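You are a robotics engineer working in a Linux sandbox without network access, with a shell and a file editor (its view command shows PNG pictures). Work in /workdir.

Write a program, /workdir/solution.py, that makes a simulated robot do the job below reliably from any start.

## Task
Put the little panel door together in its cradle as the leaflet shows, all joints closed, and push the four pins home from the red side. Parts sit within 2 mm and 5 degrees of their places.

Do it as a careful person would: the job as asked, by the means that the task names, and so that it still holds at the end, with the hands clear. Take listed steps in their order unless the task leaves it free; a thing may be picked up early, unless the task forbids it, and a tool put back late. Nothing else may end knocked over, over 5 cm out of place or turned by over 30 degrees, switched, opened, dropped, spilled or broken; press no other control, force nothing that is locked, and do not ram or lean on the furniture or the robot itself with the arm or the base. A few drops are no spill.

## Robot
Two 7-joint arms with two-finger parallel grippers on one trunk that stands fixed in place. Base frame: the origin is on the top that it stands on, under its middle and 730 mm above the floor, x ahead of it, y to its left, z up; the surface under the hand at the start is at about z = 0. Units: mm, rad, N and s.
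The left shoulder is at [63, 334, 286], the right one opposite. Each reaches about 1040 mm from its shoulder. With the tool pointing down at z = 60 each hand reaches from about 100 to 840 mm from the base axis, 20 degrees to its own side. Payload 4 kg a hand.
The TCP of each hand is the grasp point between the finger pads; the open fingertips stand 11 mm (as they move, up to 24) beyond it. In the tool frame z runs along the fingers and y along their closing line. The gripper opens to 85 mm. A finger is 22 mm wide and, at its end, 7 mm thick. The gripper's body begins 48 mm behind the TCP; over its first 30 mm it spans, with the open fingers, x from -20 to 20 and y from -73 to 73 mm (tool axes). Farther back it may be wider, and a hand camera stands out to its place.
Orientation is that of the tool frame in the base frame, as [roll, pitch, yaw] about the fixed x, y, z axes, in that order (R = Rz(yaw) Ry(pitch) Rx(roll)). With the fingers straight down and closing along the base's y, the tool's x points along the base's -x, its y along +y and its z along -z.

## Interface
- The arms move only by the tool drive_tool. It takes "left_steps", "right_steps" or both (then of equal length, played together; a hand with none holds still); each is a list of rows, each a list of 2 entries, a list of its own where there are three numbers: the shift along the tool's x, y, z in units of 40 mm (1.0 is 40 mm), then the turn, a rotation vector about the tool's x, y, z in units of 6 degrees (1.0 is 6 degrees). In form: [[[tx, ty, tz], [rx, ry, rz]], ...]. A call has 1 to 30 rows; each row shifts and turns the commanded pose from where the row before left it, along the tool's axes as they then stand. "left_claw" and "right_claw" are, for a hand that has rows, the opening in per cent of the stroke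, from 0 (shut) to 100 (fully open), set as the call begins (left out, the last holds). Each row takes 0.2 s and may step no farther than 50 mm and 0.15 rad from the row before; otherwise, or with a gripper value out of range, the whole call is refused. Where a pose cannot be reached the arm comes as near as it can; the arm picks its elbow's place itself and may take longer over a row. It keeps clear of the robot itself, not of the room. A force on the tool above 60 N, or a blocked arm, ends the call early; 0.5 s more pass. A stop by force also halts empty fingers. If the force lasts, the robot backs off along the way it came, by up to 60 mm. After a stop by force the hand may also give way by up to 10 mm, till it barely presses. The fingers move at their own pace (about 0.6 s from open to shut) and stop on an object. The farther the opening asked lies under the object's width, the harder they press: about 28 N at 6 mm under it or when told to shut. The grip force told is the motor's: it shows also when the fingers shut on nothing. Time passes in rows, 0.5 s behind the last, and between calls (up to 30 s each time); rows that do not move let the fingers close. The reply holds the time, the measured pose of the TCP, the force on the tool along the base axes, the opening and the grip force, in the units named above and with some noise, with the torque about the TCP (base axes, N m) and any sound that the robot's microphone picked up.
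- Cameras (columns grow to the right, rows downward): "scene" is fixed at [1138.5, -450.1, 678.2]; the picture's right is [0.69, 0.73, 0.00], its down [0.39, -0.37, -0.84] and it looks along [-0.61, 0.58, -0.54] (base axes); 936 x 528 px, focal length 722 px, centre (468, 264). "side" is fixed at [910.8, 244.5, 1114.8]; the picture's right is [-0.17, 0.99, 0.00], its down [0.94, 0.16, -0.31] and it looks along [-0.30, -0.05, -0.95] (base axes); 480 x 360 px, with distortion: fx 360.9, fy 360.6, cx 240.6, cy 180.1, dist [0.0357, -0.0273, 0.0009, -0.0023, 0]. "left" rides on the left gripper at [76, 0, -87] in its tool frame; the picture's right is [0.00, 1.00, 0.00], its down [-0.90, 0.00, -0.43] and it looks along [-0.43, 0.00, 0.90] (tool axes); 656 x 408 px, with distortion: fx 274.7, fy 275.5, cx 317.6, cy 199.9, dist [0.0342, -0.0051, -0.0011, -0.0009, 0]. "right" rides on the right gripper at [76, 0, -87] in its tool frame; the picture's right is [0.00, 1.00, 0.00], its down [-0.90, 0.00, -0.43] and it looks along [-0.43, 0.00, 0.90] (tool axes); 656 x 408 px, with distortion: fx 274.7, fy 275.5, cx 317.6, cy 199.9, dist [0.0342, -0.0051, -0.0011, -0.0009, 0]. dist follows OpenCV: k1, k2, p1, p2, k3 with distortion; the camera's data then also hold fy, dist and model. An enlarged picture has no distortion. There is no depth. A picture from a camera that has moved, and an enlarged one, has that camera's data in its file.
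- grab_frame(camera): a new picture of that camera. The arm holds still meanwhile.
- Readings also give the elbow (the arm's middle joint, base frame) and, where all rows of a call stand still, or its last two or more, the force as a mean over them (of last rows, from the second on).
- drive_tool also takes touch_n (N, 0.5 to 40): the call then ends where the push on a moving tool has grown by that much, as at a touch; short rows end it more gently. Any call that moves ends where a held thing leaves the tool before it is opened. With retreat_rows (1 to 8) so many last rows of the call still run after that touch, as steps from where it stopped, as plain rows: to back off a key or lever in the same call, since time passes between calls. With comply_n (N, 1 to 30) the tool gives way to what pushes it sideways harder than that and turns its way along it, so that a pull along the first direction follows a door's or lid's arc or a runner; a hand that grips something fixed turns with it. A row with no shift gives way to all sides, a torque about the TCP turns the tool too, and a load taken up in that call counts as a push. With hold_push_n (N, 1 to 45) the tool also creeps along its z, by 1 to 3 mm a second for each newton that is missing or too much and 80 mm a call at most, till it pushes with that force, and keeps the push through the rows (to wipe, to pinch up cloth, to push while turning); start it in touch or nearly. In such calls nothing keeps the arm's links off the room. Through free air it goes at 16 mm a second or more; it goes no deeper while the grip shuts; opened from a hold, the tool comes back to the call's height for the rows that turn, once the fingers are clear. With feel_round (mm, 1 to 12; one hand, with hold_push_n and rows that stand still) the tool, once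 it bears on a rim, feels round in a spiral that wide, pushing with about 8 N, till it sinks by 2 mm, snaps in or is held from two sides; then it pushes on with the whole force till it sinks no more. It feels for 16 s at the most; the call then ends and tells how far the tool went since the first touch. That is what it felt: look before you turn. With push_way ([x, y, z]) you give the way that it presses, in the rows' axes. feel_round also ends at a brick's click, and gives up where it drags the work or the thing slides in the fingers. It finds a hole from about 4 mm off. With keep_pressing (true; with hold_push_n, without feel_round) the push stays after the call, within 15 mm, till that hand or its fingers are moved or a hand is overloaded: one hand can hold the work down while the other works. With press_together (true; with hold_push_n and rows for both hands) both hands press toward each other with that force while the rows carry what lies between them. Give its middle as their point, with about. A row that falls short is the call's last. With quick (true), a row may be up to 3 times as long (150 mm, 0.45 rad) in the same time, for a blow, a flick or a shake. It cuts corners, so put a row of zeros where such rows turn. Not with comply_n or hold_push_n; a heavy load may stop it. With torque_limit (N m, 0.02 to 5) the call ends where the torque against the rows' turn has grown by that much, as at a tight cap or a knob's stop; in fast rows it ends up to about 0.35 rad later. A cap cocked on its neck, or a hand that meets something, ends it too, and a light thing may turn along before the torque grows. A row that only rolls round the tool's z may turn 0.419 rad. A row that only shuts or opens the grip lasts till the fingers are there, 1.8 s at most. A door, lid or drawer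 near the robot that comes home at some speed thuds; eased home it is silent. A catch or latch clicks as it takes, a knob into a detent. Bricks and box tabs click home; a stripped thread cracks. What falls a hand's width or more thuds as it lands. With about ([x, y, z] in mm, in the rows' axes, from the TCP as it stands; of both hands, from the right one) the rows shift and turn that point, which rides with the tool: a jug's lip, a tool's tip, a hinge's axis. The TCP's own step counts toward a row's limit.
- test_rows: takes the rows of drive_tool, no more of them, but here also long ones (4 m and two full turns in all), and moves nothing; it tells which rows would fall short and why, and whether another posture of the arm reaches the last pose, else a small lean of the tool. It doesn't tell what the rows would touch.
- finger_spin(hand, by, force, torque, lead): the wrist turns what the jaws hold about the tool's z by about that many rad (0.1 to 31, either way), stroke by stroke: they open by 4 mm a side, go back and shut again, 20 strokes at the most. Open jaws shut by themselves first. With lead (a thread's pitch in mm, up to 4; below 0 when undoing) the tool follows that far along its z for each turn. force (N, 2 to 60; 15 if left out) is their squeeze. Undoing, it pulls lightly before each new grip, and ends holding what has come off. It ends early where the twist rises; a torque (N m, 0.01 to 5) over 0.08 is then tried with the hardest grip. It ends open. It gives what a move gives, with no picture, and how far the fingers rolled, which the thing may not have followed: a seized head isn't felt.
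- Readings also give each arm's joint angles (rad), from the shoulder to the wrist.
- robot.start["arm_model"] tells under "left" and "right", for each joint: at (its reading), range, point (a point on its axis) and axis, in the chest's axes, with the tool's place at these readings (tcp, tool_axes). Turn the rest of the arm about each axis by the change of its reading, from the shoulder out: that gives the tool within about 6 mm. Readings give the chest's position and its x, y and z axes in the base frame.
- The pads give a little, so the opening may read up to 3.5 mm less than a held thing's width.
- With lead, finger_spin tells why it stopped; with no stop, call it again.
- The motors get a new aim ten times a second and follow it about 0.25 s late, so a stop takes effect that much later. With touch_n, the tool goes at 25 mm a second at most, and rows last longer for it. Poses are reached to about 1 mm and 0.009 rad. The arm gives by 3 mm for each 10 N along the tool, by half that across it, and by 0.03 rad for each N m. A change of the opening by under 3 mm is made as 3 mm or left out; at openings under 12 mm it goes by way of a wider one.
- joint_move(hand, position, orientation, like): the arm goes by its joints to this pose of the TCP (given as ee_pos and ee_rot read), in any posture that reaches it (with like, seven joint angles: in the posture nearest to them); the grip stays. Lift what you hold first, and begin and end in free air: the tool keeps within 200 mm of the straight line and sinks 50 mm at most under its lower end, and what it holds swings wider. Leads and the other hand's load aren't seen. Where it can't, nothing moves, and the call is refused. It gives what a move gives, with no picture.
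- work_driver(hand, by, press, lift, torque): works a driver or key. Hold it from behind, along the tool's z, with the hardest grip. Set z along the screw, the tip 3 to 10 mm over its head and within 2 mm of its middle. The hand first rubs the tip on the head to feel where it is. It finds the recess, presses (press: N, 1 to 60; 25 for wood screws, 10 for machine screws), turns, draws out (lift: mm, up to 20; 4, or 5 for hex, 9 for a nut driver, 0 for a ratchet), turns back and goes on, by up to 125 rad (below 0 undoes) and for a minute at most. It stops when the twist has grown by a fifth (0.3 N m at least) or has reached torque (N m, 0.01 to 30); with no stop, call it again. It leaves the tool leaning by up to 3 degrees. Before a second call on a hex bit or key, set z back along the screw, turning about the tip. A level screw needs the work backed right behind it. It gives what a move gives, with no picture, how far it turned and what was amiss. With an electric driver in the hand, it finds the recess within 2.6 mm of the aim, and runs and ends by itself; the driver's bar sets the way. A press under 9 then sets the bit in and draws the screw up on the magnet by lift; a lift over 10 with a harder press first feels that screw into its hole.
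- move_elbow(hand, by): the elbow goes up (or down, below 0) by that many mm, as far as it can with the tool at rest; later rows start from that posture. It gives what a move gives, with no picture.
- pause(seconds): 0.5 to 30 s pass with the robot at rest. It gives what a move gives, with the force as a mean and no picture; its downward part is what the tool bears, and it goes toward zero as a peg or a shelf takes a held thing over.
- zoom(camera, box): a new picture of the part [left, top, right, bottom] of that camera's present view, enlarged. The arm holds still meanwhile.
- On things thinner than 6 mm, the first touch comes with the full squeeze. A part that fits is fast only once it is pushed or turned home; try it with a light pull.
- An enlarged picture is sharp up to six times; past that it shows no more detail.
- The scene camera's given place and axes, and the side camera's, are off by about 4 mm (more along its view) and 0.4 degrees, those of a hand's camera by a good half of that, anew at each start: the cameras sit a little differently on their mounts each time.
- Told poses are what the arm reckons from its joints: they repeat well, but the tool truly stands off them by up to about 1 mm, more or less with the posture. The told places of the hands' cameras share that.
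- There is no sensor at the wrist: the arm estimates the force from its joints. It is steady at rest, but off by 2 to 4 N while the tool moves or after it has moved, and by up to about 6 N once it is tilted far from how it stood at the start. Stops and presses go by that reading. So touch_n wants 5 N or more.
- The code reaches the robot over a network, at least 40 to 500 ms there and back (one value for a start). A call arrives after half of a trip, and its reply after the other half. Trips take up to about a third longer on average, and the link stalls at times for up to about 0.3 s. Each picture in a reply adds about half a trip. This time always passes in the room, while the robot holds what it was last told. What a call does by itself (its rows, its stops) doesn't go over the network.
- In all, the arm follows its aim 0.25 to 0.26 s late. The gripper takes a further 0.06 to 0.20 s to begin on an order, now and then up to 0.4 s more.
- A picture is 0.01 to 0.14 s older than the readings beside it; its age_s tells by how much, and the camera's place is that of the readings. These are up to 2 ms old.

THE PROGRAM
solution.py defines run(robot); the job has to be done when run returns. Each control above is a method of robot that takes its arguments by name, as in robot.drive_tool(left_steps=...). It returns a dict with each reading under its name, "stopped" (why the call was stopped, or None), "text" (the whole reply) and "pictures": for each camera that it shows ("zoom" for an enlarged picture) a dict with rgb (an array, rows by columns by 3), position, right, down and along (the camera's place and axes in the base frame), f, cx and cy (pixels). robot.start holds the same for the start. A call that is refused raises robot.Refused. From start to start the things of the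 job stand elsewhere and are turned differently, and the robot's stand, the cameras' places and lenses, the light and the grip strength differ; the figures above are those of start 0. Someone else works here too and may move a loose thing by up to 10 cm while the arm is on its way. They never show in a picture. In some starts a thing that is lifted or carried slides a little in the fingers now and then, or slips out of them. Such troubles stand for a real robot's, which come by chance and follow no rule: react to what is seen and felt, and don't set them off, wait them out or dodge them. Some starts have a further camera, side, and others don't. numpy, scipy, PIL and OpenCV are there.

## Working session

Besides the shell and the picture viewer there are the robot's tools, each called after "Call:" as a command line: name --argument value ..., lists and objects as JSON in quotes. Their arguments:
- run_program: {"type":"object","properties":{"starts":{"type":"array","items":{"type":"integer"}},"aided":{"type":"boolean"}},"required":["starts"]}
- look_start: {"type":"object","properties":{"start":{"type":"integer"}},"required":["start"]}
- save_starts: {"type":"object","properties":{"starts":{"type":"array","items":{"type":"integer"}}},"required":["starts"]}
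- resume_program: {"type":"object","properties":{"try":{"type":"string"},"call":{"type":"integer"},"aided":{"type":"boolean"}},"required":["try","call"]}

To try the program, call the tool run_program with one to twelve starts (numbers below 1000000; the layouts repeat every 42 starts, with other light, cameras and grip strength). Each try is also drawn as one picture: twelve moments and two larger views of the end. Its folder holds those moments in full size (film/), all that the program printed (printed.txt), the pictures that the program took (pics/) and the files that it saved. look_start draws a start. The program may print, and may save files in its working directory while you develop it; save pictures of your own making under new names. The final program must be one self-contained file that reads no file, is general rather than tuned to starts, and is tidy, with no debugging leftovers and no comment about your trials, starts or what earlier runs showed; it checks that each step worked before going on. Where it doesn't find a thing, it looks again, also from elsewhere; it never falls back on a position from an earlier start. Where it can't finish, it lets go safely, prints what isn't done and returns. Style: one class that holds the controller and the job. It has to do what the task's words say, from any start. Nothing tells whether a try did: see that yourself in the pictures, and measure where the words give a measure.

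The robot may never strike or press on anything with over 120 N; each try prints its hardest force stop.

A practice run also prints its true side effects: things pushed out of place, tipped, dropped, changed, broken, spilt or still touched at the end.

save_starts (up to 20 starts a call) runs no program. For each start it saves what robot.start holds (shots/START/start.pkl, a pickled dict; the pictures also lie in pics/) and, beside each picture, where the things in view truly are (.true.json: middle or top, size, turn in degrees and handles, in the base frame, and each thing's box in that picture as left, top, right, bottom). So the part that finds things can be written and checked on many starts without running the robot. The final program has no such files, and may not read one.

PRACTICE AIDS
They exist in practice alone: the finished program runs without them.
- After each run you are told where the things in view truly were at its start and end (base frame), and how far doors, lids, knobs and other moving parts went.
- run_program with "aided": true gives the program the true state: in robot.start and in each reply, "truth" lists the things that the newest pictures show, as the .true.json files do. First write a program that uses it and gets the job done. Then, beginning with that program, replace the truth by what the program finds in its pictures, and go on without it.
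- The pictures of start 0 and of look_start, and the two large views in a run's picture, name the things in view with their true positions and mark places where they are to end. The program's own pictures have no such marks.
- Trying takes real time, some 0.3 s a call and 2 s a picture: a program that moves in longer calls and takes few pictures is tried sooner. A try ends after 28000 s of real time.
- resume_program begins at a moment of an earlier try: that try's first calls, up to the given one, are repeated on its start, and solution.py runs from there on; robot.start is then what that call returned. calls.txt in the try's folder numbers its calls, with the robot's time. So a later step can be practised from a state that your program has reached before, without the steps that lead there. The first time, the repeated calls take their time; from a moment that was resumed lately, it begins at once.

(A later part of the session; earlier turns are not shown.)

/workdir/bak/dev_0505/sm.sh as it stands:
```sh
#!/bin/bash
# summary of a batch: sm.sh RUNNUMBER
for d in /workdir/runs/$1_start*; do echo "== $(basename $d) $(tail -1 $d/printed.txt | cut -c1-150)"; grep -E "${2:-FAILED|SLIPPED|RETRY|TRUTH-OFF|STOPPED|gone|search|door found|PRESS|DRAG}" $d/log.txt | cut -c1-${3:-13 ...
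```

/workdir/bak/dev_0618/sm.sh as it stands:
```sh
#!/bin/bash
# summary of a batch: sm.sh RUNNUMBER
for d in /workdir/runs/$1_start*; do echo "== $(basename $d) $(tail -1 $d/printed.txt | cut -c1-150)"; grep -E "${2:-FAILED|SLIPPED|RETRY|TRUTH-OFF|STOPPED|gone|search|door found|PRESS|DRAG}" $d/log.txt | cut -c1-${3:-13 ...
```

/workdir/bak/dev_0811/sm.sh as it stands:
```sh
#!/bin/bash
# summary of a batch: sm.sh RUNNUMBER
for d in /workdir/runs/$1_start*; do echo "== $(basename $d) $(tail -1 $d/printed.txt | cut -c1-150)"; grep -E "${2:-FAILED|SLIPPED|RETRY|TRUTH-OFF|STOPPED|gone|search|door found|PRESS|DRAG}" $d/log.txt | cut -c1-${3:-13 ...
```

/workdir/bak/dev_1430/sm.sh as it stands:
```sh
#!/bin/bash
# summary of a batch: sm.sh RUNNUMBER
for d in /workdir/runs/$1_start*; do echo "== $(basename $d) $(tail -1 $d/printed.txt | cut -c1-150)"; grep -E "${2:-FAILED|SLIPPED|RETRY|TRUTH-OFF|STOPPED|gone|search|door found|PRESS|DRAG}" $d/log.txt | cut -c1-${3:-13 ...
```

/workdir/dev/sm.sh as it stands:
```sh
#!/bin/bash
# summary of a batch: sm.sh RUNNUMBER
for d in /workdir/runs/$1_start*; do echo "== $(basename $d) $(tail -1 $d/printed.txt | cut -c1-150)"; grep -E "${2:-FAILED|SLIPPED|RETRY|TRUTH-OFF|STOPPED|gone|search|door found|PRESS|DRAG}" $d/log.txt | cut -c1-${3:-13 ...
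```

Call:
run_program --starts '[52,65,57,68,69,85,87,89,91,96,97,98]' --aided true

```text
start 52: the program ran to its end; ended at 1437 s after 685 calls; force stops 0; side effects: door panel1 on the floor; picture: runs/037_start52/film.png
truly, at the start (base frame, mm): door cradle middle [535.0, 181.0, 32.0], turned 48.0 degrees; oak stile middle [554.0, -40.0, 27.0], turned 178.0 degrees; oak stile middle [552.0, -110.0, 27.0], turned 178.0 degrees; drawbore pin middle [560.0, -250.0, 17.0], turned 9.0 degrees; drawbore pin middle [411.0, -155.0, 16.0], turned -148.0 degrees; drawbore pin middle [674.0, -75.0, 17.0], turned 105.0 degrees; drawbore pin middle [588.0, -166.0, 16.0], turned 87.0 degrees; oak end rail middle [712.0, 491.0, 18.0], turned -175.0 degrees; oak centre rail middle [556.0, 399.0, 18.0], turned -64.0 degrees; oak end rail middle [431.0, 537.0, 18.0], turned 175.0 degrees; raised walnut panel middle [666.0, 439.0, 78.0], turned 86.0 degrees; raised walnut panel middle [578.0, 526.0, 78.0], turned 86.0 degrees; stile and pin board middle [552.0, -125.0, 18.0], turned 88.0 degrees; rail and panel board middle [570.0, 487.0, 25.0], turned 86.0 degrees; door leaflet middle [261.0, 235.0, 133.0], turned 92.0 degrees; orange featherboard middle [316.0, -410.0, 7.0], turned -179.0 degrees
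truly, at the end (base frame, mm): door cradle middle [535.0, 181.0, 32.0], turned 48.0 degrees; oak stile middle [535.0, 181.0, 57.0], turned -132.0 degrees; oak stile middle [552.0, -110.0, 27.0], turned 178.0 degrees; drawbore pin middle [560.0, -250.0, 17.0], turned 9.0 degrees; drawbore pin middle [411.0, -155.0, 16.0], turned -148.0 degrees; drawbore pin middle [674.0, -75.0, 17.0], turned 105.0 degrees; drawbore pin middle [588.0, -166.0, 16.0], turned 87.0 degrees; oak end rail middle [613.0, 268.0, 134.0], turned -132.0 degrees; oak centre rail middle [535.0, 181.0, 134.0], turned -131.0 degrees; oak end rail middle [457.0, 93.0, 134.0], turned 48.0 degrees; raised walnut panel middle [497.0, 137.0, 134.0], turned 48.0 degrees; raised walnut panel middle [754.0, 807.0, -723.0], turned -50.0 degrees; black star knob middle [415.0, -605.0, 14.0], turned -90.0 degrees; new featherboard middle [316.0, -505.0, 7.0], turned 176.0 degrees
Stopped: cannot find the second panel. Not done: second panel, top stile, first lower pin, second lower pin, first upper pin, second upper pin

start 65: the program ran to its end; ended at 1020 s after 575 calls; force stops 0; side effects: none; picture: runs/037_start65/film.png
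truly, at the start (base frame, mm): door cradle middle [510.0, 180.0, 32.0], turned 90.0 degrees; oak stile middle [543.0, -66.0, 27.0], turned -174.0 degrees; oak stile middle [550.0, -135.0, 27.0], turned -174.0 degrees; drawbore pin middle [419.0, -33.0, 26.0], turned 95.0 degrees; drawbore pin middle [745.0, -187.0, 8.0], turned -172.0 degrees; drawbore pin middle [614.0, -180.0, 16.0], turned -151.0 degrees; drawbore pin middle [621.0, -8.0, 26.0], turned 29.0 degrees; oak end rail middle [313.0, 499.0, 9.0], turned -83.0 degrees; oak centre rail middle [617.0, 426.0, 18.0], turned 0.0 degrees; oak end rail middle [423.0, 567.0, 33.0], turned 109.0 degrees; raised walnut panel middle [665.0, 465.0, 78.0], turned 93.0 degrees; raised walnut panel middle [566.0, 540.0, 78.0], turned 93.0 degrees; door leaflet middle [261.0, 221.0, 133.0], turned 89.0 degrees; stile and pin board middle [551.0, -150.0, 18.0], turned 96.0 degrees; rail and panel board middle [563.0, 500.0, 25.0], turned 93.0 degrees
truly, at the end (base frame, mm): door cradle middle [510.0, 180.0, 32.0], turned 90.0 degrees; oak stile middle [510.0, 180.0, 57.0], turned -90.0 degrees; oak stile middle [510.0, 180.0, 211.0], turned -90.0 degrees; drawbore pin middle [521.0, 64.0, 205.0], turned 93.0 degrees; drawbore pin middle [521.0, 297.0, 205.0], turned 76.0 degrees; drawbore pin middle [521.0, 296.0, 63.0], turned 89.0 degrees; drawbore pin middle [522.0, 63.0, 63.0], turned -95.0 degrees; oak end rail middle [509.0, 297.0, 134.0], turned -90.0 degrees; oak centre rail middle [510.0, 180.0, 134.0], turned 90.0 degrees; oak end rail middle [510.0, 63.0, 134.0], turned 90.0 degrees; raised walnut panel middle [510.0, 238.0, 134.0], turned 90.0 degrees; raised walnut panel middle [510.0, 122.0, 134.0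], turned 90.0 degrees; black star knob middle [415.0, -605.0, 14.0], turned -90.0 degrees; new featherboard middle [316.0, -505.0, 7.0], turned 176.0 degrees; rail and panel board middle [563.0, 500.0, 25.0], turned 93.0 degrees
The door is assembled and pinned.

start 57: the program ran to its end; ended at 1109 s after 595 calls; force stops 0; side effects: none; picture: runs/037_start57/film.png
truly, at the start (base frame, mm): door cradle middle [510.0, 180.0, 32.0], turned 90.0 degrees; oak stile middle [539.0, -34.0, 27.0], turned -177.0 degrees; oak stile middle [543.0, -104.0, 27.0], turned -177.0 degrees; drawbore pin middle [621.0, -157.0, 16.0], turned -81.0 degrees; drawbore pin middle [540.0, -69.0, 16.0], turned -69.0 degrees; drawbore pin middle [445.0, -9.0, 16.0], turned 106.0 degrees; drawbore pin middle [665.0, -245.0, 26.0], turned -64.0 degrees; oak end rail middle [605.0, 597.0, 18.0], turned -104.0 degrees; oak centre rail middle [498.0, 609.0, 18.0], turned -179.0 degrees; oak end rail middle [401.0, 420.0, 18.0], turned 6.0 degrees; raised walnut panel middle [650.0, 445.0, 78.0], turned 90.0 degrees; raised walnut panel middle [555.0, 525.0, 78.0], turned 90.0 degrees; door leaflet middle [260.0, 196.0, 133.0], turned 90.0 degrees; stile and pin board middle [544.0, -118.0, 18.0], turned 93.0 degrees; rail and panel board middle [550.0, 485.0, 25.0], turned 90.0 degrees
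truly, at the end (base frame, mm): door cradle middle [510.0, 180.0, 32.0], turned 90.0 degrees; oak stile middle [510.0, 180.0, 57.0], turned 90.0 degrees; oak stile middle [510.0, 180.0, 211.0], turned 90.0 degrees; drawbore pin middle [521.0, 297.0, 205.0], turned -89.0 degrees; drawbore pin middle [521.0, 298.0, 63.0], turned 93.0 degrees; drawbore pin middle [521.0, 64.0, 205.0], turned -76.0 degrees; drawbore pin middle [521.0, 64.0, 63.0], turned -89.0 degrees; oak end rail middle [510.0, 298.0, 134.0], turned -90.0 degrees; oak centre rail middle [510.0, 180.0, 134.0], turned 90.0 degrees; oak end rail middle [510.0, 63.0, 134.0], turned 90.0 degrees; raised walnut panel middle [509.0, 238.0, 134.0], turned 90.0 degrees; raised walnut panel middle [510.0, 121.0, 134.0], turned 90.0 degrees; black star knob middle [415.0, -605.0, 14.0], turned -90.0 degrees; new featherboard middle [316.0, -505.0, 7.0], turned 176.0 degrees; rail and panel board middle [550.0, 485.0, 25.0], turned 90.0 degrees
The door is assembled and pinned.

start 68: the program ran to its end; ended at 1035 s after 655 calls; force stops 0; side effects: none; picture: runs/037_start68/film.png
truly, at the start (base frame, mm): door cradle middle [584.0, 99.0, 32.0], turned 180.0 degrees; oak stile middle [616.0, -53.0, 27.0], turned 0.0 degrees; oak stile middle [550.0, -110.0, 27.0], turned 180.0 degrees; drawbore pin middle [538.0, -158.0, 16.0], turned 11.0 degrees; drawbore pin middle [480.0, -156.0, 16.0], turned 136.0 degrees; drawbore pin middle [658.0, -162.0, 16.0], turned -152.0 degrees; drawbore pin middle [485.0, -256.0, 26.0], turned 10.0 degrees; oak end rail middle [306.0, 431.0, 18.0], turned 71.0 degrees; oak centre rail middle [559.0, 434.0, 18.0], turned 110.0 degrees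; oak end rail middle [712.0, 418.0, 18.0], turned 3.0 degrees; raised walnut panel middle [660.0, 429.0, 78.0], turned 84.0 degrees; raised walnut panel middle [574.0, 518.0, 78.0], turned 84.0 degrees; stile and pin board middle [550.0, -125.0, 18.0], turned 90.0 degrees; door leaflet middle [263.0, 110.0, 133.0], turned 84.0 degrees; orange featherboard middle [316.0, -410.0, 7.0], turned -179.0 degrees
truly, at the end (base frame, mm): door cradle middle [584.0, 99.0, 32.0], turned 180.0 degrees; oak stile middle [584.0, 99.0, 57.0], turned 180.0 degrees; oak stile middle [584.0, 99.0, 211.0], turned 0.0 degrees; drawbore pin middle [701.0, 110.0, 205.0], turned -179.0 degrees; drawbore pin middle [701.0, 110.0, 63.0], turned -178.0 degrees; drawbore pin middle [467.0, 110.0, 205.0], turned -180.0 degrees; drawbore pin middle [467.0, 111.0, 63.0], turned 179.0 degrees; oak end rail middle [701.0, 98.0, 134.0], turned 180.0 degrees; oak centre rail middle [584.0, 99.0, 134.0], turned 180.0 degrees; oak end rail middle [467.0, 99.0, 134.0], turned 0.0 degrees; raised walnut panel middle [642.0, 99.0, 134.0], turned 0.0 degrees; raised walnut panel middle [525.0, 99.0, 134.0], turned 180.0 degrees; black star knob middle [415.0, -605.0, 14.0], turned -90.0 degrees; new featherboard middle [316.0, -505.0, 7.0], turned 176.0 degrees
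The door is assembled and pinned.

start 69: the program crashed; ended at 1966 s after 1100 calls; force stops 0; side effects: door pin2 on the floor; picture: runs/037_start69/film.png
truly, at the start (base frame, mm): door cradle middle [559.0, 217.0, 32.0], turned 147.0 degrees; oak stile middle [591.0, -1.0, 27.0], turned -179.0 degrees; oak stile middle [546.0, -73.0, 27.0], turned 175.0 degrees; drawbore pin middle [629.0, -129.0, 16.0], turned 48.0 degrees; drawbore pin middle [396.0, -203.0, 26.0], turned 101.0 degrees; drawbore pin middle [425.0, -114.0, 16.0], turned -67.0 degrees; drawbore pin middle [584.0, -107.0, 16.0], turned 57.0 degrees; oak end rail middle [561.0, 487.0, 18.0], turned -128.0 degrees; oak centre rail middle [708.0, 623.0, 17.0], turned 37.0 degrees; oak end rail middle [403.0, 585.0, 18.0], turned -175.0 degrees; raised walnut panel middle [659.0, 553.0, 78.0], turned 99.0 degrees; raised walnut panel middle [552.0, 618.0, 78.0], turned 99.0 degrees; door leaflet middle [256.0, 236.0, 133.0], turned 88.0 degrees; stile and pin board middle [545.0, -88.0, 18.0], turned 85.0 degrees; rail and panel board middle [554.0, 577.0, 25.0], turned 99.0 degrees
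truly, at the end (base frame, mm): door cradle middle [559.0, 217.0, 32.0], turned 147.0 degrees; oak stile middle [559.0, 217.0, 57.0], turned 147.0 degrees; oak stile middle [559.0, 217.0, 211.0], turned 147.0 degrees; drawbore pin middle [511.0, 366.0, 8.0], turned -45.0 degrees; drawbore pin middle [467.0, 291.0, 63.0], turned -33.0 degrees; drawbore pin middle [786.0, 292.0, -722.0], turned 139.0 degrees; drawbore pin middle [663.0, 163.0, 63.0], turned 150.0 degrees; oak end rail middle [656.0, 153.0, 134.0], turned 147.0 degrees; oak centre rail middle [559.0, 217.0, 134.0], turned -33.0 degrees; oak end rail middle [461.0, 282.0, 134.0], turned -34.0 degrees; raised walnut panel middle [510.0, 250.0, 134.0], turned 147.0 degrees; raised walnut panel middle [607.0, 185.0, 134.0], turned 147.0 degrees; door leaflet middle [256.0, 236.0, 133.0], turned 88.0 degrees; rail and panel board middle [554.0, 577.0, 25.0], turned 99.0 degrees; black star knob middle [415.0, -555.0, 14.0], turned -90.0 degrees; new featherboard middle [316.0, -455.0, 7.0], turned 176.0 degrees
too many calls

start 85: the program ran to its end; ended at 1201 s after 646 calls; force stops 0; side effects: none; picture: runs/037_start85/film.png
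truly, at the start (base frame, mm): door cradle middle [586.0, 140.0, 32.0], turned -11.0 degrees; oak stile middle [603.0, -55.0, 27.0], turned 176.0 degrees; oak stile middle [559.0, -104.0, 27.0], turned 175.0 degrees; drawbore pin middle [723.0, -121.0, 26.0], turned -171.0 degrees; drawbore pin middle [408.0, -220.0, 16.0], turned -151.0 degrees; drawbore pin middle [564.0, -265.0, 7.0], turned -135.0 degrees; drawbore pin middle [498.0, -287.0, 8.0], turned -67.0 degrees; oak end rail middle [507.0, 366.0, 18.0], turned -11.0 degrees; oak centre rail middle [701.0, 353.0, 18.0], turned 176.0 degrees; oak end rail middle [663.0, 505.0, 21.0], turned 115.0 degrees; raised walnut panel middle [661.0, 402.0, 78.0], turned 83.0 degrees; raised walnut panel middle [576.0, 493.0, 78.0], turned 83.0 degrees; stile and pin board middle [558.0, -119.0, 18.0], turned 85.0 degrees; door leaflet middle [262.0, 191.0, 133.0], turned 89.0 degrees; rail and panel board middle [566.0, 454.0, 25.0], turned 83.0 degrees; orange featherboard middle [316.0, -410.0, 7.0], turned -179.0 degrees
truly, at the end (base frame, mm): door cradle middle [586.0, 140.0, 32.0], turned -11.0 degrees; oak stile middle [586.0, 140.0, 57.0], turned -10.0 degrees; oak stile middle [587.0, 140.0, 211.0], turned 170.0 degrees; drawbore pin middle [698.0, 93.0, 201.0], turned -135.0 degrees; drawbore pin middle [700.0, 107.0, 63.0], turned -12.0 degrees; drawbore pin middle [469.0, 150.0, 63.0], turned 168.0 degrees; drawbore pin middle [470.0, 150.0, 205.0], turned -9.0 degrees; oak end rail middle [702.0, 119.0, 134.0], turned 170.0 degrees; oak centre rail middle [587.0, 140.0, 134.0], turned 170.0 degrees; oak end rail middle [471.0, 161.0, 134.0], turned -10.0 degrees; raised walnut panel middle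 [645.0, 129.0, 134.0], turned -10.0 degrees; raised walnut panel middle [530.0, 150.0, 134.0], turned 170.0 degrees; black star knob middle [415.0, -605.0, 14.0], turned -90.0 degrees; new featherboard middle [316.0, -505.0, 7.0], turned 176.0 degrees
The door is assembled and pinned.

start 87: the program ran to its end; ended at 1424 s after 681 calls; force stops 0; side effects: none; picture: runs/037_start87/film.png
truly, at the start (base frame, mm): door cradle middle [510.0, 180.0, 32.0], turned 90.0 degrees; oak stile middle [536.0, -76.0, 27.0], turned -178.0 degrees; oak stile middle [539.0, -146.0, 27.0], turned -178.0 degrees; drawbore pin middle [545.0, -105.0, 16.0], turned -76.0 degrees; drawbore pin middle [613.0, -189.0, 17.0], turned 76.0 degrees; drawbore pin middle [652.0, -178.0, 16.0], turned -9.0 degrees; drawbore pin middle [466.0, -260.0, 17.0], turned 93.0 degrees; oak end rail middle [402.0, 383.0, 18.0], turned 167.0 degrees; oak centre rail middle [486.0, 605.0, 18.0], turned 29.0 degrees; oak end rail middle [369.0, 528.0, 14.0], turned -5.0 degrees; raised walnut panel middle [648.0, 441.0, 78.0], turned 91.0 degrees; raised walnut panel middle [551.0, 519.0, 78.0], turned 91.0 degrees; stile and pin board middle [539.0, -161.0, 18.0], turned 92.0 degrees; rail and panel board middle [547.0, 479.0, 25.0], turned 91.0 degrees; door leaflet middle [261.0, 193.0, 133.0], turned 91.0 degrees; orange featherboard middle [316.0, -410.0, 7.0], turned -179.0 degrees
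truly, at the end (base frame, mm): door cradle middle [510.0, 180.0, 32.0], turned 90.0 degrees; oak stile middle [510.0, 180.0, 57.0], turned -90.0 degrees; oak stile middle [510.0, 180.0, 211.0], turned 90.0 degrees; drawbore pin middle [522.0, 297.0, 63.0], turned 91.0 degrees; drawbore pin middle [520.0, 63.0, 63.0], turned -88.0 degrees; drawbore pin middle [521.0, 63.0, 205.0], turned -76.0 degrees; drawbore pin middle [521.0, 296.0, 205.0], turned -90.0 degrees; oak end rail middle [510.0, 297.0, 134.0], turned -90.0 degrees; oak centre rail middle [510.0, 180.0, 134.0], turned -90.0 degrees; oak end rail middle [509.0, 63.0, 134.0], turned 90.0 degrees; raised walnut panel middle [510.0, 238.0, 134.0], turned 90.0 degrees; raised walnut panel middle [509.0, 121.0, 134.0], turned 90.0 degrees; black star knob middle [415.0, -605.0, 14.0], turned -90.0 degrees; new featherboard middle [316.0, -505.0, 7.0], turned 176.0 degrees; rail and panel board middle [547.0, 479.0, 25.0], turned 91.0 degrees
The door is assembled and pinned.

start 89: the program ran to its end; ended at 1560 s after 770 calls; force stops 0; side effects: none; picture: runs/037_start89/film.png
truly, at the start (base frame, mm): door cradle middle [460.0, 130.0, 32.0], turned 90.0 degrees; oak stile middle [469.0, -76.0, 27.0], turned -12.0 degrees; oak stile middle [500.0, -160.0, 27.0], turned 180.0 degrees; drawbore pin middle [547.0, -204.0, 16.0], turned 11.0 degrees; drawbore pin middle [384.0, -203.0, 16.0], turned -7.0 degrees; drawbore pin middle [662.0, -118.0, 26.0], turned 70.0 degrees; drawbore pin middle [487.0, -210.0, 17.0], turned -56.0 degrees; oak end rail middle [449.0, 651.0, 9.0], turned -29.0 degrees; oak centre rail middle [665.0, 402.0, 15.0], turned 180.0 degrees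; oak end rail middle [354.0, 552.0, 18.0], turned -27.0 degrees; raised walnut panel middle [600.0, 395.0, 78.0], turned 90.0 degrees; raised walnut panel middle [505.0, 475.0, 78.0], turned 90.0 degrees; rail and panel board middle [500.0, 435.0, 25.0], turned 90.0 degrees; stile and pin board middle [500.0, -175.0, 18.0], turned 90.0 degrees; orange featherboard middle [266.0, -460.0, 7.0], turned -179.0 degrees; door leaflet middle [212.0, 71.0, 133.0], turned 92.0 degrees
truly, at the end (base frame, mm): door cradle middle [460.0, 130.0, 32.0], turned 90.0 degrees; oak stile middle [460.0, 130.0, 57.0], turned 90.0 degrees; oak stile middle [460.0, 129.0, 211.0], turned -90.0 degrees; drawbore pin middle [472.0, 246.0, 63.0], turned 90.0 degrees; drawbore pin middle [472.0, 12.0, 205.0], turned 91.0 degrees; drawbore pin middle [472.0, 12.0, 63.0], turned 85.0 degrees; drawbore pin middle [471.0, 246.0, 205.0], turned 98.0 degrees; oak end rail middle [460.0, 246.0, 134.0], turned -90.0 degrees; oak centre rail middle [460.0, 129.0, 134.0], turned -90.0 degrees; oak end rail middle [460.0, 12.0, 134.0], turned 90.0 degrees; raised walnut panel middle [460.0, 187.0, 134.0], turned 90.0 degrees; raised walnut panel middle [460.0, 70.0, 134.0], turned 90.0 degrees; black star knob middle [365.0, -655.0, 14.0], turned -90.0 degrees; new featherboard middle [266.0, -555.0, 7.0], turned 176.0 degrees; rail and panel board middle [500.0, 435.0, 25.0], turned 90.0 degrees
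The door is assembled and pinned.

start 91: the program ran to its end; ended at 1366 s after 743 calls; force stops 0; side effects: none; picture: runs/037_start91/film.png
truly, at the start (base frame, mm): door cradle middle [596.0, 179.0, 32.0], turned -100.0 degrees; oak stile middle [601.0, -143.0, 27.0], turned 179.0 degrees; oak stile middle [550.0, -110.0, 27.0], turned 180.0 degrees; drawbore pin middle [692.0, -181.0, 16.0], turned 6.0 degrees; drawbore pin middle [505.0, -256.0, 26.0], turned 16.0 degrees; drawbore pin middle [688.0, -226.0, 16.0], turned 80.0 degrees; drawbore pin middle [617.0, -257.0, 26.0], turned 77.0 degrees; oak end rail middle [363.0, 391.0, 52.0], turned 96.0 degrees; oak centre rail middle [560.0, 624.0, 15.0], turned -92.0 degrees; oak end rail middle [405.0, 555.0, 18.0], turned 7.0 degrees; raised walnut panel middle [647.0, 447.0, 78.0], turned 88.0 degrees; raised walnut panel middle [555.0, 531.0, 78.0], turned 88.0 degrees; orange featherboard middle [316.0, -410.0, 7.0], turned -179.0 degrees; stile and pin board middle [550.0, -125.0, 18.0], turned 90.0 degrees; new featherboard middle [316.0, -505.0, 7.0], turned 176.0 degrees; black star knob middle [415.0, -605.0, 14.0], turned -90.0 degrees
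truly, at the end (base frame, mm): door cradle middle [596.0, 179.0, 32.0], turned -100.0 degrees; oak stile middle [596.0, 179.0, 57.0], turned 80.0 degrees; oak stile middle [596.0, 180.0, 211.0], turned -100.0 degrees; drawbore pin middle [606.0, 297.0, 205.0], turned -100.0 degrees; drawbore pin middle [564.0, 67.0, 63.0], turned -104.0 degrees; drawbore pin middle [564.0, 67.0, 205.0], turned 65.0 degrees; drawbore pin middle [606.0, 296.0, 63.0], turned -100.0 degrees; oak end rail middle [575.0, 64.0, 134.0], turned 79.0 degrees; oak centre rail middle [596.0, 180.0, 134.0], turned 79.0 degrees; oak end rail middle [617.0, 295.0, 134.0], turned -101.0 degrees; raised walnut panel middle [606.0, 237.0, 134.0], turned -100.0 degrees; raised walnut panel middle [586.0, 122.0, 134.0], turned -100.0 degrees; black star knob middle [415.0, -605.0, 14.0], turned -90.0 degrees; new featherboard middle [316.0, -505.0, 7.0], turned 176.0 degrees; rail and panel board middle [548.0, 494.0, 25.0], turned 87.0 degrees
The door is assembled and pinned.

start 96: the program ran to its end; ended at 1252 s after 763 calls; force stops 0; side effects: none; picture: runs/037_start96/film.png
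truly, at the start (base frame, mm): door cradle middle [462.0, 2.0, 32.0], turned 52.0 degrees; oak stile middle [281.0, -153.0, 27.0], turned 140.0 degrees; oak stile middle [236.0, -207.0, 27.0], turned 140.0 degrees; drawbore pin middle [270.0, -100.0, 16.0], turned 75.0 degrees; drawbore pin middle [208.0, -340.0, 16.0], turned 16.0 degrees; drawbore pin middle [197.0, -18.0, 26.0], turned 166.0 degrees; drawbore pin middle [239.0, -75.0, 16.0], turned 174.0 degrees; oak end rail middle [637.0, 201.0, 18.0], turned 145.0 degrees; oak centre rail middle [705.0, 321.0, 18.0], turned -51.0 degrees; oak end rail middle [549.0, 321.0, 15.0], turned -47.0 degrees; raised walnut panel middle [740.0, 137.0, 78.0], turned 43.0 degrees; raised walnut panel middle [733.0, 261.0, 78.0], turned 43.0 degrees; door leaflet middle [294.0, 270.0, 133.0], turned 47.0 degrees; rail and panel board middle [700.0, 237.0, 25.0], turned 43.0 degrees; stile and pin board middle [227.0, -218.0, 18.0], turned 50.0 degrees
truly, at the end (base frame, mm): door cradle middle [462.0, 2.0, 32.0], turned 52.0 degrees; oak stile middle [462.0, 2.0, 57.0], turned 52.0 degrees; oak stile middle [461.0, 2.0, 211.0], turned 52.0 degrees; drawbore pin middle [398.0, -97.0, 205.0], turned 51.0 degrees; drawbore pin middle [542.0, 87.0, 205.0], turned 50.0 degrees; drawbore pin middle [398.0, -98.0, 63.0], turned -131.0 degrees; drawbore pin middle [543.0, 87.0, 63.0], turned 51.0 degrees; oak end rail middle [389.0, -90.0, 134.0], turned 52.0 degrees; oak centre rail middle [461.0, 2.0, 134.0], turned 52.0 degrees; oak end rail middle [534.0, 94.0, 134.0], turned -128.0 degrees; raised walnut panel middle [498.0, 48.0, 134.0], turned 52.0 degrees; raised walnut panel middle [425.0, -44.0, 134.0], turned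 52.0 degrees
The door is assembled and pinned.

start 97: the program ran to its end; ended at 1093 s after 671 calls; force stops 0; side effects: none; picture: runs/037_start97/film.png
truly, at the start (base frame, mm): door cradle middle [583.0, 179.0, 32.0], turned 111.0 degrees; oak stile middle [563.0, -49.0, 27.0], turned -178.0 degrees; oak stile middle [566.0, -119.0, 27.0], turned -178.0 degrees; drawbore pin middle [435.0, -193.0, 16.0], turned 2.0 degrees; drawbore pin middle [677.0, -236.0, 16.0], turned 92.0 degrees; drawbore pin middle [483.0, -188.0, 16.0], turned 105.0 degrees; drawbore pin middle [408.0, -226.0, 26.0], turned 29.0 degrees; oak end rail middle [547.0, 453.0, 27.0], turned 82.0 degrees; oak centre rail middle [430.0, 427.0, 33.0], turned 57.0 degrees; oak end rail middle [332.0, 548.0, 10.0], turned 86.0 degrees; raised walnut panel middle [662.0, 473.0, 78.0], turned 95.0 degrees; raised walnut panel middle [559.0, 543.0, 78.0], turned 95.0 degrees; door leaflet middle [254.0, 221.0, 133.0], turned 85.0 degrees; stile and pin board middle [566.0, -134.0, 18.0], turned 92.0 degrees; rail and panel board middle [558.0, 503.0, 25.0], turned 95.0 degrees
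truly, at the end (base frame, mm): door cradle middle [583.0, 179.0, 32.0], turned 111.0 degrees; oak stile middle [583.0, 179.0, 57.0], turned -69.0 degrees; oak stile middle [583.0, 179.0, 211.0], turned 111.0 degrees; drawbore pin middle [553.0, 292.0, 63.0], turned 110.0 degrees; drawbore pin middle [553.0, 292.0, 205.0], turned 115.0 degrees; drawbore pin middle [635.0, 73.0, 205.0], turned 112.0 degrees; drawbore pin middle [635.0, 73.0, 63.0], turned 110.0 degrees; oak end rail middle [542.0, 288.0, 134.0], turned -69.0 degrees; oak centre rail middle [583.0, 179.0, 134.0], turned 111.0 degrees; oak end rail middle [624.0, 69.0, 134.0], turned 111.0 degrees; raised walnut panel middle [563.0, 233.0, 134.0], turned 110.0 degrees; raised walnut panel middle [604.0, 124.0, 134.0], turned 110.0 degrees; black star knob middle [415.0, -605.0, 14.0], turned -90.0 degrees; new featherboard middle [316.0, -505.0, 7.0], turned 176.0 degrees; rail and panel board middle [558.0, 503.0, 25.0], turned 95.0 degrees
The door is assembled and pinned.

start 98: the program ran to its end; ended at 1204 s after 689 calls; force stops 0; side effects: none; picture: runs/037_start98/film.png
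truly, at the start (base frame, mm): door cradle middle [510.0, 280.0, 32.0], turned 90.0 degrees; oak stile middle [602.0, 107.0, 9.0], turned 178.0 degrees; oak stile middle [568.0, -21.0, 27.0], turned 178.0 degrees; drawbore pin middle [643.0, -63.0, 16.0], turned -88.0 degrees; drawbore pin middle [438.0, -151.0, 16.0], turned 115.0 degrees; drawbore pin middle [632.0, -144.0, 16.0], turned 82.0 degrees; drawbore pin middle [717.0, 18.0, 16.0], turned -105.0 degrees; oak end rail middle [713.0, 577.0, 18.0], turned -156.0 degrees; oak centre rail middle [426.0, 552.0, 32.0], turned -40.0 degrees; oak end rail middle [349.0, 641.0, 14.0], turned 105.0 degrees; raised walnut panel middle [655.0, 621.0, 78.0], turned 99.0 degrees; raised walnut panel middle [549.0, 686.0, 78.0], turned 99.0 degrees; door leaflet middle [260.0, 246.0, 133.0], turned 91.0 degrees; stile and pin board middle [567.0, -36.0, 18.0], turned 88.0 degrees; rail and panel board middle [550.0, 646.0, 25.0], turned 99.0 degrees; orange featherboard middle [316.0, -310.0, 7.0], turned -179.0 degrees
truly, at the end (base frame, mm): door cradle middle [510.0, 280.0, 32.0], turned 90.0 degrees; oak stile middle [510.0, 281.0, 211.0], turned -90.0 degrees; oak stile middle [510.0, 280.0, 57.0], turned 90.0 degrees; drawbore pin middle [521.0, 164.0, 63.0], turned 89.0 degrees; drawbore pin middle [521.0, 164.0, 205.0], turned 76.0 degrees; drawbore pin middle [521.0, 398.0, 205.0], turned 90.0 degrees; drawbore pin middle [521.0, 397.0, 63.0], turned 89.0 degrees; oak end rail middle [510.0, 397.0, 134.0], turned -89.0 degrees; oak centre rail middle [510.0, 281.0, 134.0], turned -90.0 degrees; oak end rail middle [510.0, 164.0, 134.0], turned 90.0 degrees; raised walnut panel middle [510.0, 339.0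, 134.0], turned 90.0 degrees; raised walnut panel middle [510.0, 222.0, 134.0], turned 90.0 degrees; black star knob middle [415.0, -505.0, 14.0], turned -90.0 degrees; rail and panel board middle [550.0, 646.0, 25.0], turned 98.0 degrees
The door is assembled and pinned.
```

```bash
cd /workdir; dev/sm.sh 037 "FAILED|SLIPPED|RETRY|STOPPED|gone|door found|PRESS|DRAG|BRACE|REVERSED|EXCEPTION|astride|SCOOP" 140 24
```

```text
== 037_start52 Stopped: cannot find the second panel. Not done: second panel, top stile, first lower pin, second lower pin, first upper pin, second upper pin
206 STOPPED drive_tool stopped in row 5 (left hand): the held thing left the tool; the commanded pose is now the measured one
206 FAILED end rail
206 SLIPPED end rail [485.4 -27.6 52.7] 0.00
356 STOPPED drive_tool stopped in row 8 (left hand): the held thing left the tool; the commanded pose is now the measured one
356 FAILED panel
356 SLIPPED panel [577.5 527.1 145.4] 0.00
416 STOPPED joint_move stopped (left hand): the held thing left the tool; the commanded pose is now the measured one
416 FAILED panel
416 SLIPPED panel [576.3 327.2 283.8] 0.00
679 EXCEPTION Traceback (most recent call last):
== 037_start57 The door is assembled and pinned.
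519 FAILED pin
== 037_start65 The door is assembled and pinned.
456 BRACE first upper pin left 4.55 [-60.0 -0.1 233.9] [-0.0 0.0 -1.0]
461   astride True 20.50 [-0.5 -1.6 1.3]
== 037_start68 The door is assembled and pinned.
516 RETRY first upper pin
538 BRACE first upper pin right 7.35 [17.2 -0.2 224.0] [-0.7 0.0 -0.7]
544   astride True 20.70 [-0.5 -2.4 -3.7]
557 RETRY first upper pin
571 RETRY first upper pin
592 BRACE first upper pin right 8.41 [46.0 -0.3 232.1] [-0.9 0.0 -0.5]
598   astride True 20.70 [-1.3 -0.1 -4.2]
638 PRESS second upper pin left 0.98 [0.1 0.1 0.0 0.0 0.0 0.0 0.1 0.0 0.5 0.0 3.4 1.0] [0.1 -0.9 -0.5]
== 037_start69 too many calls
207 DRAG centre rail [679.0 660.5 31.9] [-39.0 22.5 0.0] 0.00 -9.69
523 BRACE second upper pin right inf [-79.8 -0.2 192.5] [0.9 -0.0 0.5]
523 RETRY second upper pin
534 RETRY second upper pin
545 RETRY second upper pin
557 BRACE second upper pin right inf [-79.9 -0.2 192.6] [0.9 -0.0 0.5]
557 RETRY second upper pin
569 BRACE second upper pin right inf [-79.9 -0.2 192.6] [0.9 -0.0 0.5]
582 FAILED pin
625 BRACE second upper pin right inf [-79.8 -0.3 192.5] [0.9 -0.0 0.5]
638 FAILED pin
680 BRACE second upper pin right inf [-79.9 -0.4 192.5] [0.9 0.0 0.5]
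680 RETRY second upper pin
692 BRACE second upper pin right inf [-79.9 -0.4 192.5] [0.9 -0.0 0.5]
692 RETRY second upper pin
703 RETRY second upper pin
715 BRACE second upper pin right inf [-79.9 -0.3 192.5] [0.9 -0.0 0.5]
715 RETRY second upper pin
727 BRACE second upper pin right inf [-79.9 -0.3 192.5] [0.9 -0.0 0.5]
727 RETRY second upper pin
736 RETRY second upper pin
739 FAILED pin
752 BRACE first upper pin right inf [-79.9 -0.3 192.5] [0.9 -0.0 0.5]
765 FAILED pin
== 037_start85 The door is assembled and pinned.
379 FAILED pin
387 FAILED pin
503 BRACE first upper pin left 6.88 [0.4 -1.2 228.0] [-0.0 0.0 -1.0]
508   astride True 20.40 [-1.2 -0.4 -0.9]
580 BRACE second upper pin right inf [-80.3 -0.7 192.2] [0.9 -0.0 0.5]
580 RETRY second upper pin
592 BRACE second upper pin right inf [-80.3 -0.7 192.2] [0.9 -0.0 0.5]
592 RETRY second upper pin
604 BRACE second upper pin right inf [-80.3 -0.7 192.2] [0.9 -0.0 0.5]
626 PRESS second upper pin left 15.50 [inf inf 0.8 inf 0.0 0.0 0.1 0.0 0.5 0.0 3.4 1.0] [0.6 0.6 -0.5]
633 BRACE second upper pin right inf [-80.4 -1.1 191.9] [0.9 -0.0 0.5]
== 037_start87 The door is assembled and pinned.
160 FAILED end rail
512 BRACE first upper pin left 5.05 [-43.2 1.3 234.2] [-0.7 -0.0 -0.7]
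517   astride True 20.80 [-0.5 0.7 1.1]
572 STOPPED joint_move stopped (left hand): the held thing left the tool; the commanded pose is now the measured one
572 FAILED pin
572 SLIPPED pin [450.3 -146.2 116.3] 0.00
617 BRACE second upper pin right 5.05 [43.0 1.0 234.0] [0.7 -0.0 -0.7]
623   astride True 20.40 [-3.9 1.2 -0.9]
638 PRESS second upper pin left 6.76 [inf inf inf inf inf inf inf inf 1.1 1.2 3.4 1.0] [-0.0 -0.9 -0.5]
644 BRACE second upper pin right 5.05 [43.0 1.0 234.0] [0.7 -0.0 -0.7]
650   astride True 20.40 [-2.4 2.1 0.8]
== 037_start89 The door is assembled and pinned.
145 STOPPED drive_tool stopped in row 7 (right hand): the held thing left the tool; the commanded pose is now the measured one
145 FAILED end rail
145 SLIPPED end rail [407.6 436.8 96.4] 0.00
307 DRAG centre rail [664.9 403.3 25.6] [0.0 90.0 0.0] 0.00 -9.40
520 STOPPED joint_move stopped (left hand): the held thing left the tool; the commanded pose is now the measured one
520 FAILED pin
520 SLIPPED pin [627.2 313.6 205.0] 0.00
638 PRESS first upper pin right 0.92 [inf inf inf inf inf inf 0.4 0.5 0.5 0.0 3.5 1.0] [-0.3 0.9 -0.2]
716 BRACE second upper pin right 4.97 [53.6 -0.9 237.2] [0.3 0.0 -1.0]
722   astride True 20.30 [-1.3 -0.3 2.4]
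737 PRESS second upper pin left 1.58 [inf inf inf inf inf inf 2.1 inf 0.5 0.2 3.4 1.0] [-0.3 -0.7 -0.7]
== 037_start91 The door is assembled and pinned.
268 STOPPED joint_move stopped (left hand): the held thing left the tool; the commanded pose is now the measured one
268 FAILED panel
268 SLIPPED panel [567.0 465.6 246.4] 0.00
280 door found [[ -0.18   0.98   0.   594.17]
347 DRAG panel [569.5 378.5 42.2] [-45.0 0.0 0.0] -40.00 -9.35
366 DRAG panel [565.9 371.3 45.0] [-77.9 -45.0 0.0] -20.00 -9.37
387 DRAG panel [524.8 347.5 43.6] [-77.9 -45.0 0.0] -40.00 -9.43
408 SCOOP left 6.36 [481.2 228.2 5.7] [-0.2 1.0 0.0] [441.0 238.9 5.7] [0.0 1.0 0.0] 68.00 2.00
529 STOPPED joint_move stopped (right hand): the held thing left the tool; the commanded pose is now the measured one
529 FAILED pin
529 SLIPPED pin [505.1 -256.2 95.7] 0.00
622 BRACE second upper pin left 4.55 [59.5 -0.2 233.9] [0.0 0.0 -1.0]
627   astride True 20.90 [-0.7 0.4 -0.6]
644 PRESS second upper pin left 1.40 [inf inf 2.9 2.2 0.0 0.0 0.2 0.0 0.5 0.0 3.5 1.0] [0.8 0.2 -0.6]
== 037_start96 The door is assembled and pinned.
232 STOPPED drive_tool stopped in row 7 (right hand): the held thing left the tool; the commanded pose is now the measured one
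232 FAILED centre rail
232 SLIPPED centre rail [365.6 -216.0 73.3] 18.70
266 STOPPED drive_tool stopped in row 7 (right hand): the held thing left the tool; the commanded pose is now the measured one
266 FAILED centre rail
266 SLIPPED centre rail [364.3 -209.4 70.4] 20.50
545 BRACE first upper pin left 5.90 [-12.9 -0.3 227.9] [-0.5 0.0 -0.9]
550   astride True 20.50 [-2.7 0.0 1.3]
567 RETRY first upper pin
594 BRACE first upper pin left 5.90 [-12.9 -0.3 227.8] [-0.5 0.0 -0.9]
599   astride True 20.90 [-1.1 0.1 0.7]
622 PRESS first upper pin right 4.27 [inf inf 0.1 0.1 0.0 0.0 0.2 0.0 0.6 0.0 3.5 1.0] [-0.4 0.6 -0.7]
688 PRESS second upper pin right 4.93 [inf inf 0.2 0.2 0.0 0.0 0.2 0.0 0.6 0.0 3.5 1.0] [-0.3 0.7 -0.6]
692 BRACE second upper pin left 6.43 [-6.3 -0.1 227.1] [0.3 -0.0 -1.0]
697   astride True 20.90 [-1.2 1.0 0.2]
711 PRESS second upper pin right 2.29 [inf inf 0.2 0.2 0.0 0.0 0.2 0.0 0.6 0.0 3.5 1.0] [-0.3 0.7 -0.6]
740 PRESS first upper pin right 0.75 [inf inf 0.1 0.1 0.0 0.0 0.2 0.0 0.6 0.0 3.5 1.0] [-0.4 0.6 -0.7]
== 037_start97 The door is assembled and pinned.
94 RETRY bottom stile
566 BRACE first upper pin right inf [-80.5 0.1 192.2] [0.9 0.0 0.5]
573 PRESS first upper pin left 13.92 [inf inf inf inf inf inf 2.3 inf 0.5 0.3 3.4 1.0] [-0.1 -0.5 -0.8]
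577 BRACE first upper pin right inf [-80.5 0.1 192.3] [0.9 0.0 0.5]
587 PRESS first upper pin left 13.26 [inf inf inf inf inf inf 2.3 inf 0.5 0.3 3.4 1.0] [-0.1 -0.5 -0.8]
594 BRACE first upper pin right inf [-80.5 0.0 192.3] [0.9 0.0 0.5]
604 PRESS first upper pin left 10.62 [inf inf inf inf inf inf 2.3 inf 0.5 0.3 3.4 1.0] [-0.1 -0.5 -0.8]
611 BRACE first upper pin right inf [-80.5 0.0 192.3] [0.9 0.0 0.5]
621 PRESS first upper pin left 7.96 [inf inf inf inf inf inf 2.3 inf 0.5 0.3 3.4 1.0] [-0.1 -0.5 -0.8]
628 BRACE first upper pin right inf [-80.5 0.0 192.3] [0.9 0.0 0.5]
638 PRESS first upper pin left 5.38 [inf inf inf inf inf inf 2.3 inf 0.5 0.3 3.4 1.0] [-0.1 -0.5 -0.8]
645 BRACE first upper pin right inf [-80.5 0.1 192.4] [0.9 0.0 0.5]
== 037_start98 The door is assembled and pinned.
255 DRAG end rail [722.1 556.4 27.4] [-22.5 -39.0 0.0] -0.00 -9.79
281 STOPPED joint_move stopped (left hand): the arm was blocked (upper arm on something outside); the commanded pose is now the measured one
281 FAILED end rail
282 STOPPED joint_move stopped (left hand): the arm was blocked (upper arm on something outside); the commanded pose is now the measured one
282 FAILED end rail
283 STOPPED joint_move stopped (left hand): the arm was blocked (upper arm on something outside); the commanded pose is now the measured one
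283 FAILED end rail
```

```bash
cd /workdir; cat build.sh; wc -l dev/*.py; ls runs | tail -15
```

```text
#!/bin/bash
cd /workdir/dev && cat a_geom.py b_shapes.py c_vision.py d_find.py d_grasp.py e_motion.py f_survey.py g_plan.py h_job.py y_debug.py ${1:-z_run.py} > ../solution.py && cd .. && python3 -c "
import time; t=time.time(); import solution; print('import %.1fs'%(time.time()-t), {k:len(v.G) for k,v in solution.GRASPS.items()})"
   170 dev/a_geom.py
   289 dev/b_shapes.py
    60 dev/base.py
   257 dev/c_vision.py
    30 dev/col.py
    19 dev/col2.py
   427 dev/d_find.py
   122 dev/d_grasp.py
    20 dev/dz.py
    31 dev/e1.py
   262 dev/e_motion.py
   192 dev/f_survey.py
    12 dev/fl.py
    13 dev/fl2.py
    15 dev/fo.py
    10 dev/fo2.py
   186 dev/g_plan.py
    16 dev/gh.py
    22 dev/gr.py
    25 dev/gr2.py
    46 dev/gr3.py
   695 dev/h_job.py
    20 dev/ih.py
    11 dev/k.py
    27 dev/ld.py
    23 dev/lf.py
    14 dev/lf2.py
    12 dev/lf3.py
    27 dev/lm.py
    15 dev/lm2.py
    30 dev/lw.py
    31 dev/lw2.py
   119 dev/m.py
    14 dev/m1.py
     8 dev/m2.py
    18 dev/m3.py
    16 dev/m4.py
   182 dev/old_g_job.py
    25 dev/p1.py
    37 dev/pb.py
    15 dev/pn.py
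    15 dev/pn2.py
    17 dev/r25.py
    16 dev/rg.py
    12 dev/rt.py
    12 dev/rt2.py
     8 dev/rt3.py
    15 dev/sheet.py
    22 dev/st1.py
    10 dev/t1.py
    13 dev/top.py
    40 dev/tri.py
     3 dev/v1.py
     7 dev/v2.py
     8 dev/v3.py
     9 dev/v4.py
    15 dev/v5.py
    18 dev/v6.py
    18 dev/v7.py
    16 dev/w1.py
     5 dev/w2.py
     6 dev/w3.py
    14 dev/w4.py
    12 dev/w5.py
    17 dev/w6.py
     5 dev/w7.py
    86 dev/y_debug.py
    11 dev/z_brace.py
    48 dev/z_collect.py
     4 dev/z_run.py
     6 dev/z_scoop.py
  4051 total
034_start67
035_start57
036_start57
037_start52
037_start57
037_start65
037_start68
037_start69
037_start85
037_start87
037_start89
037_start91
037_start96
037_start97
037_start98
```

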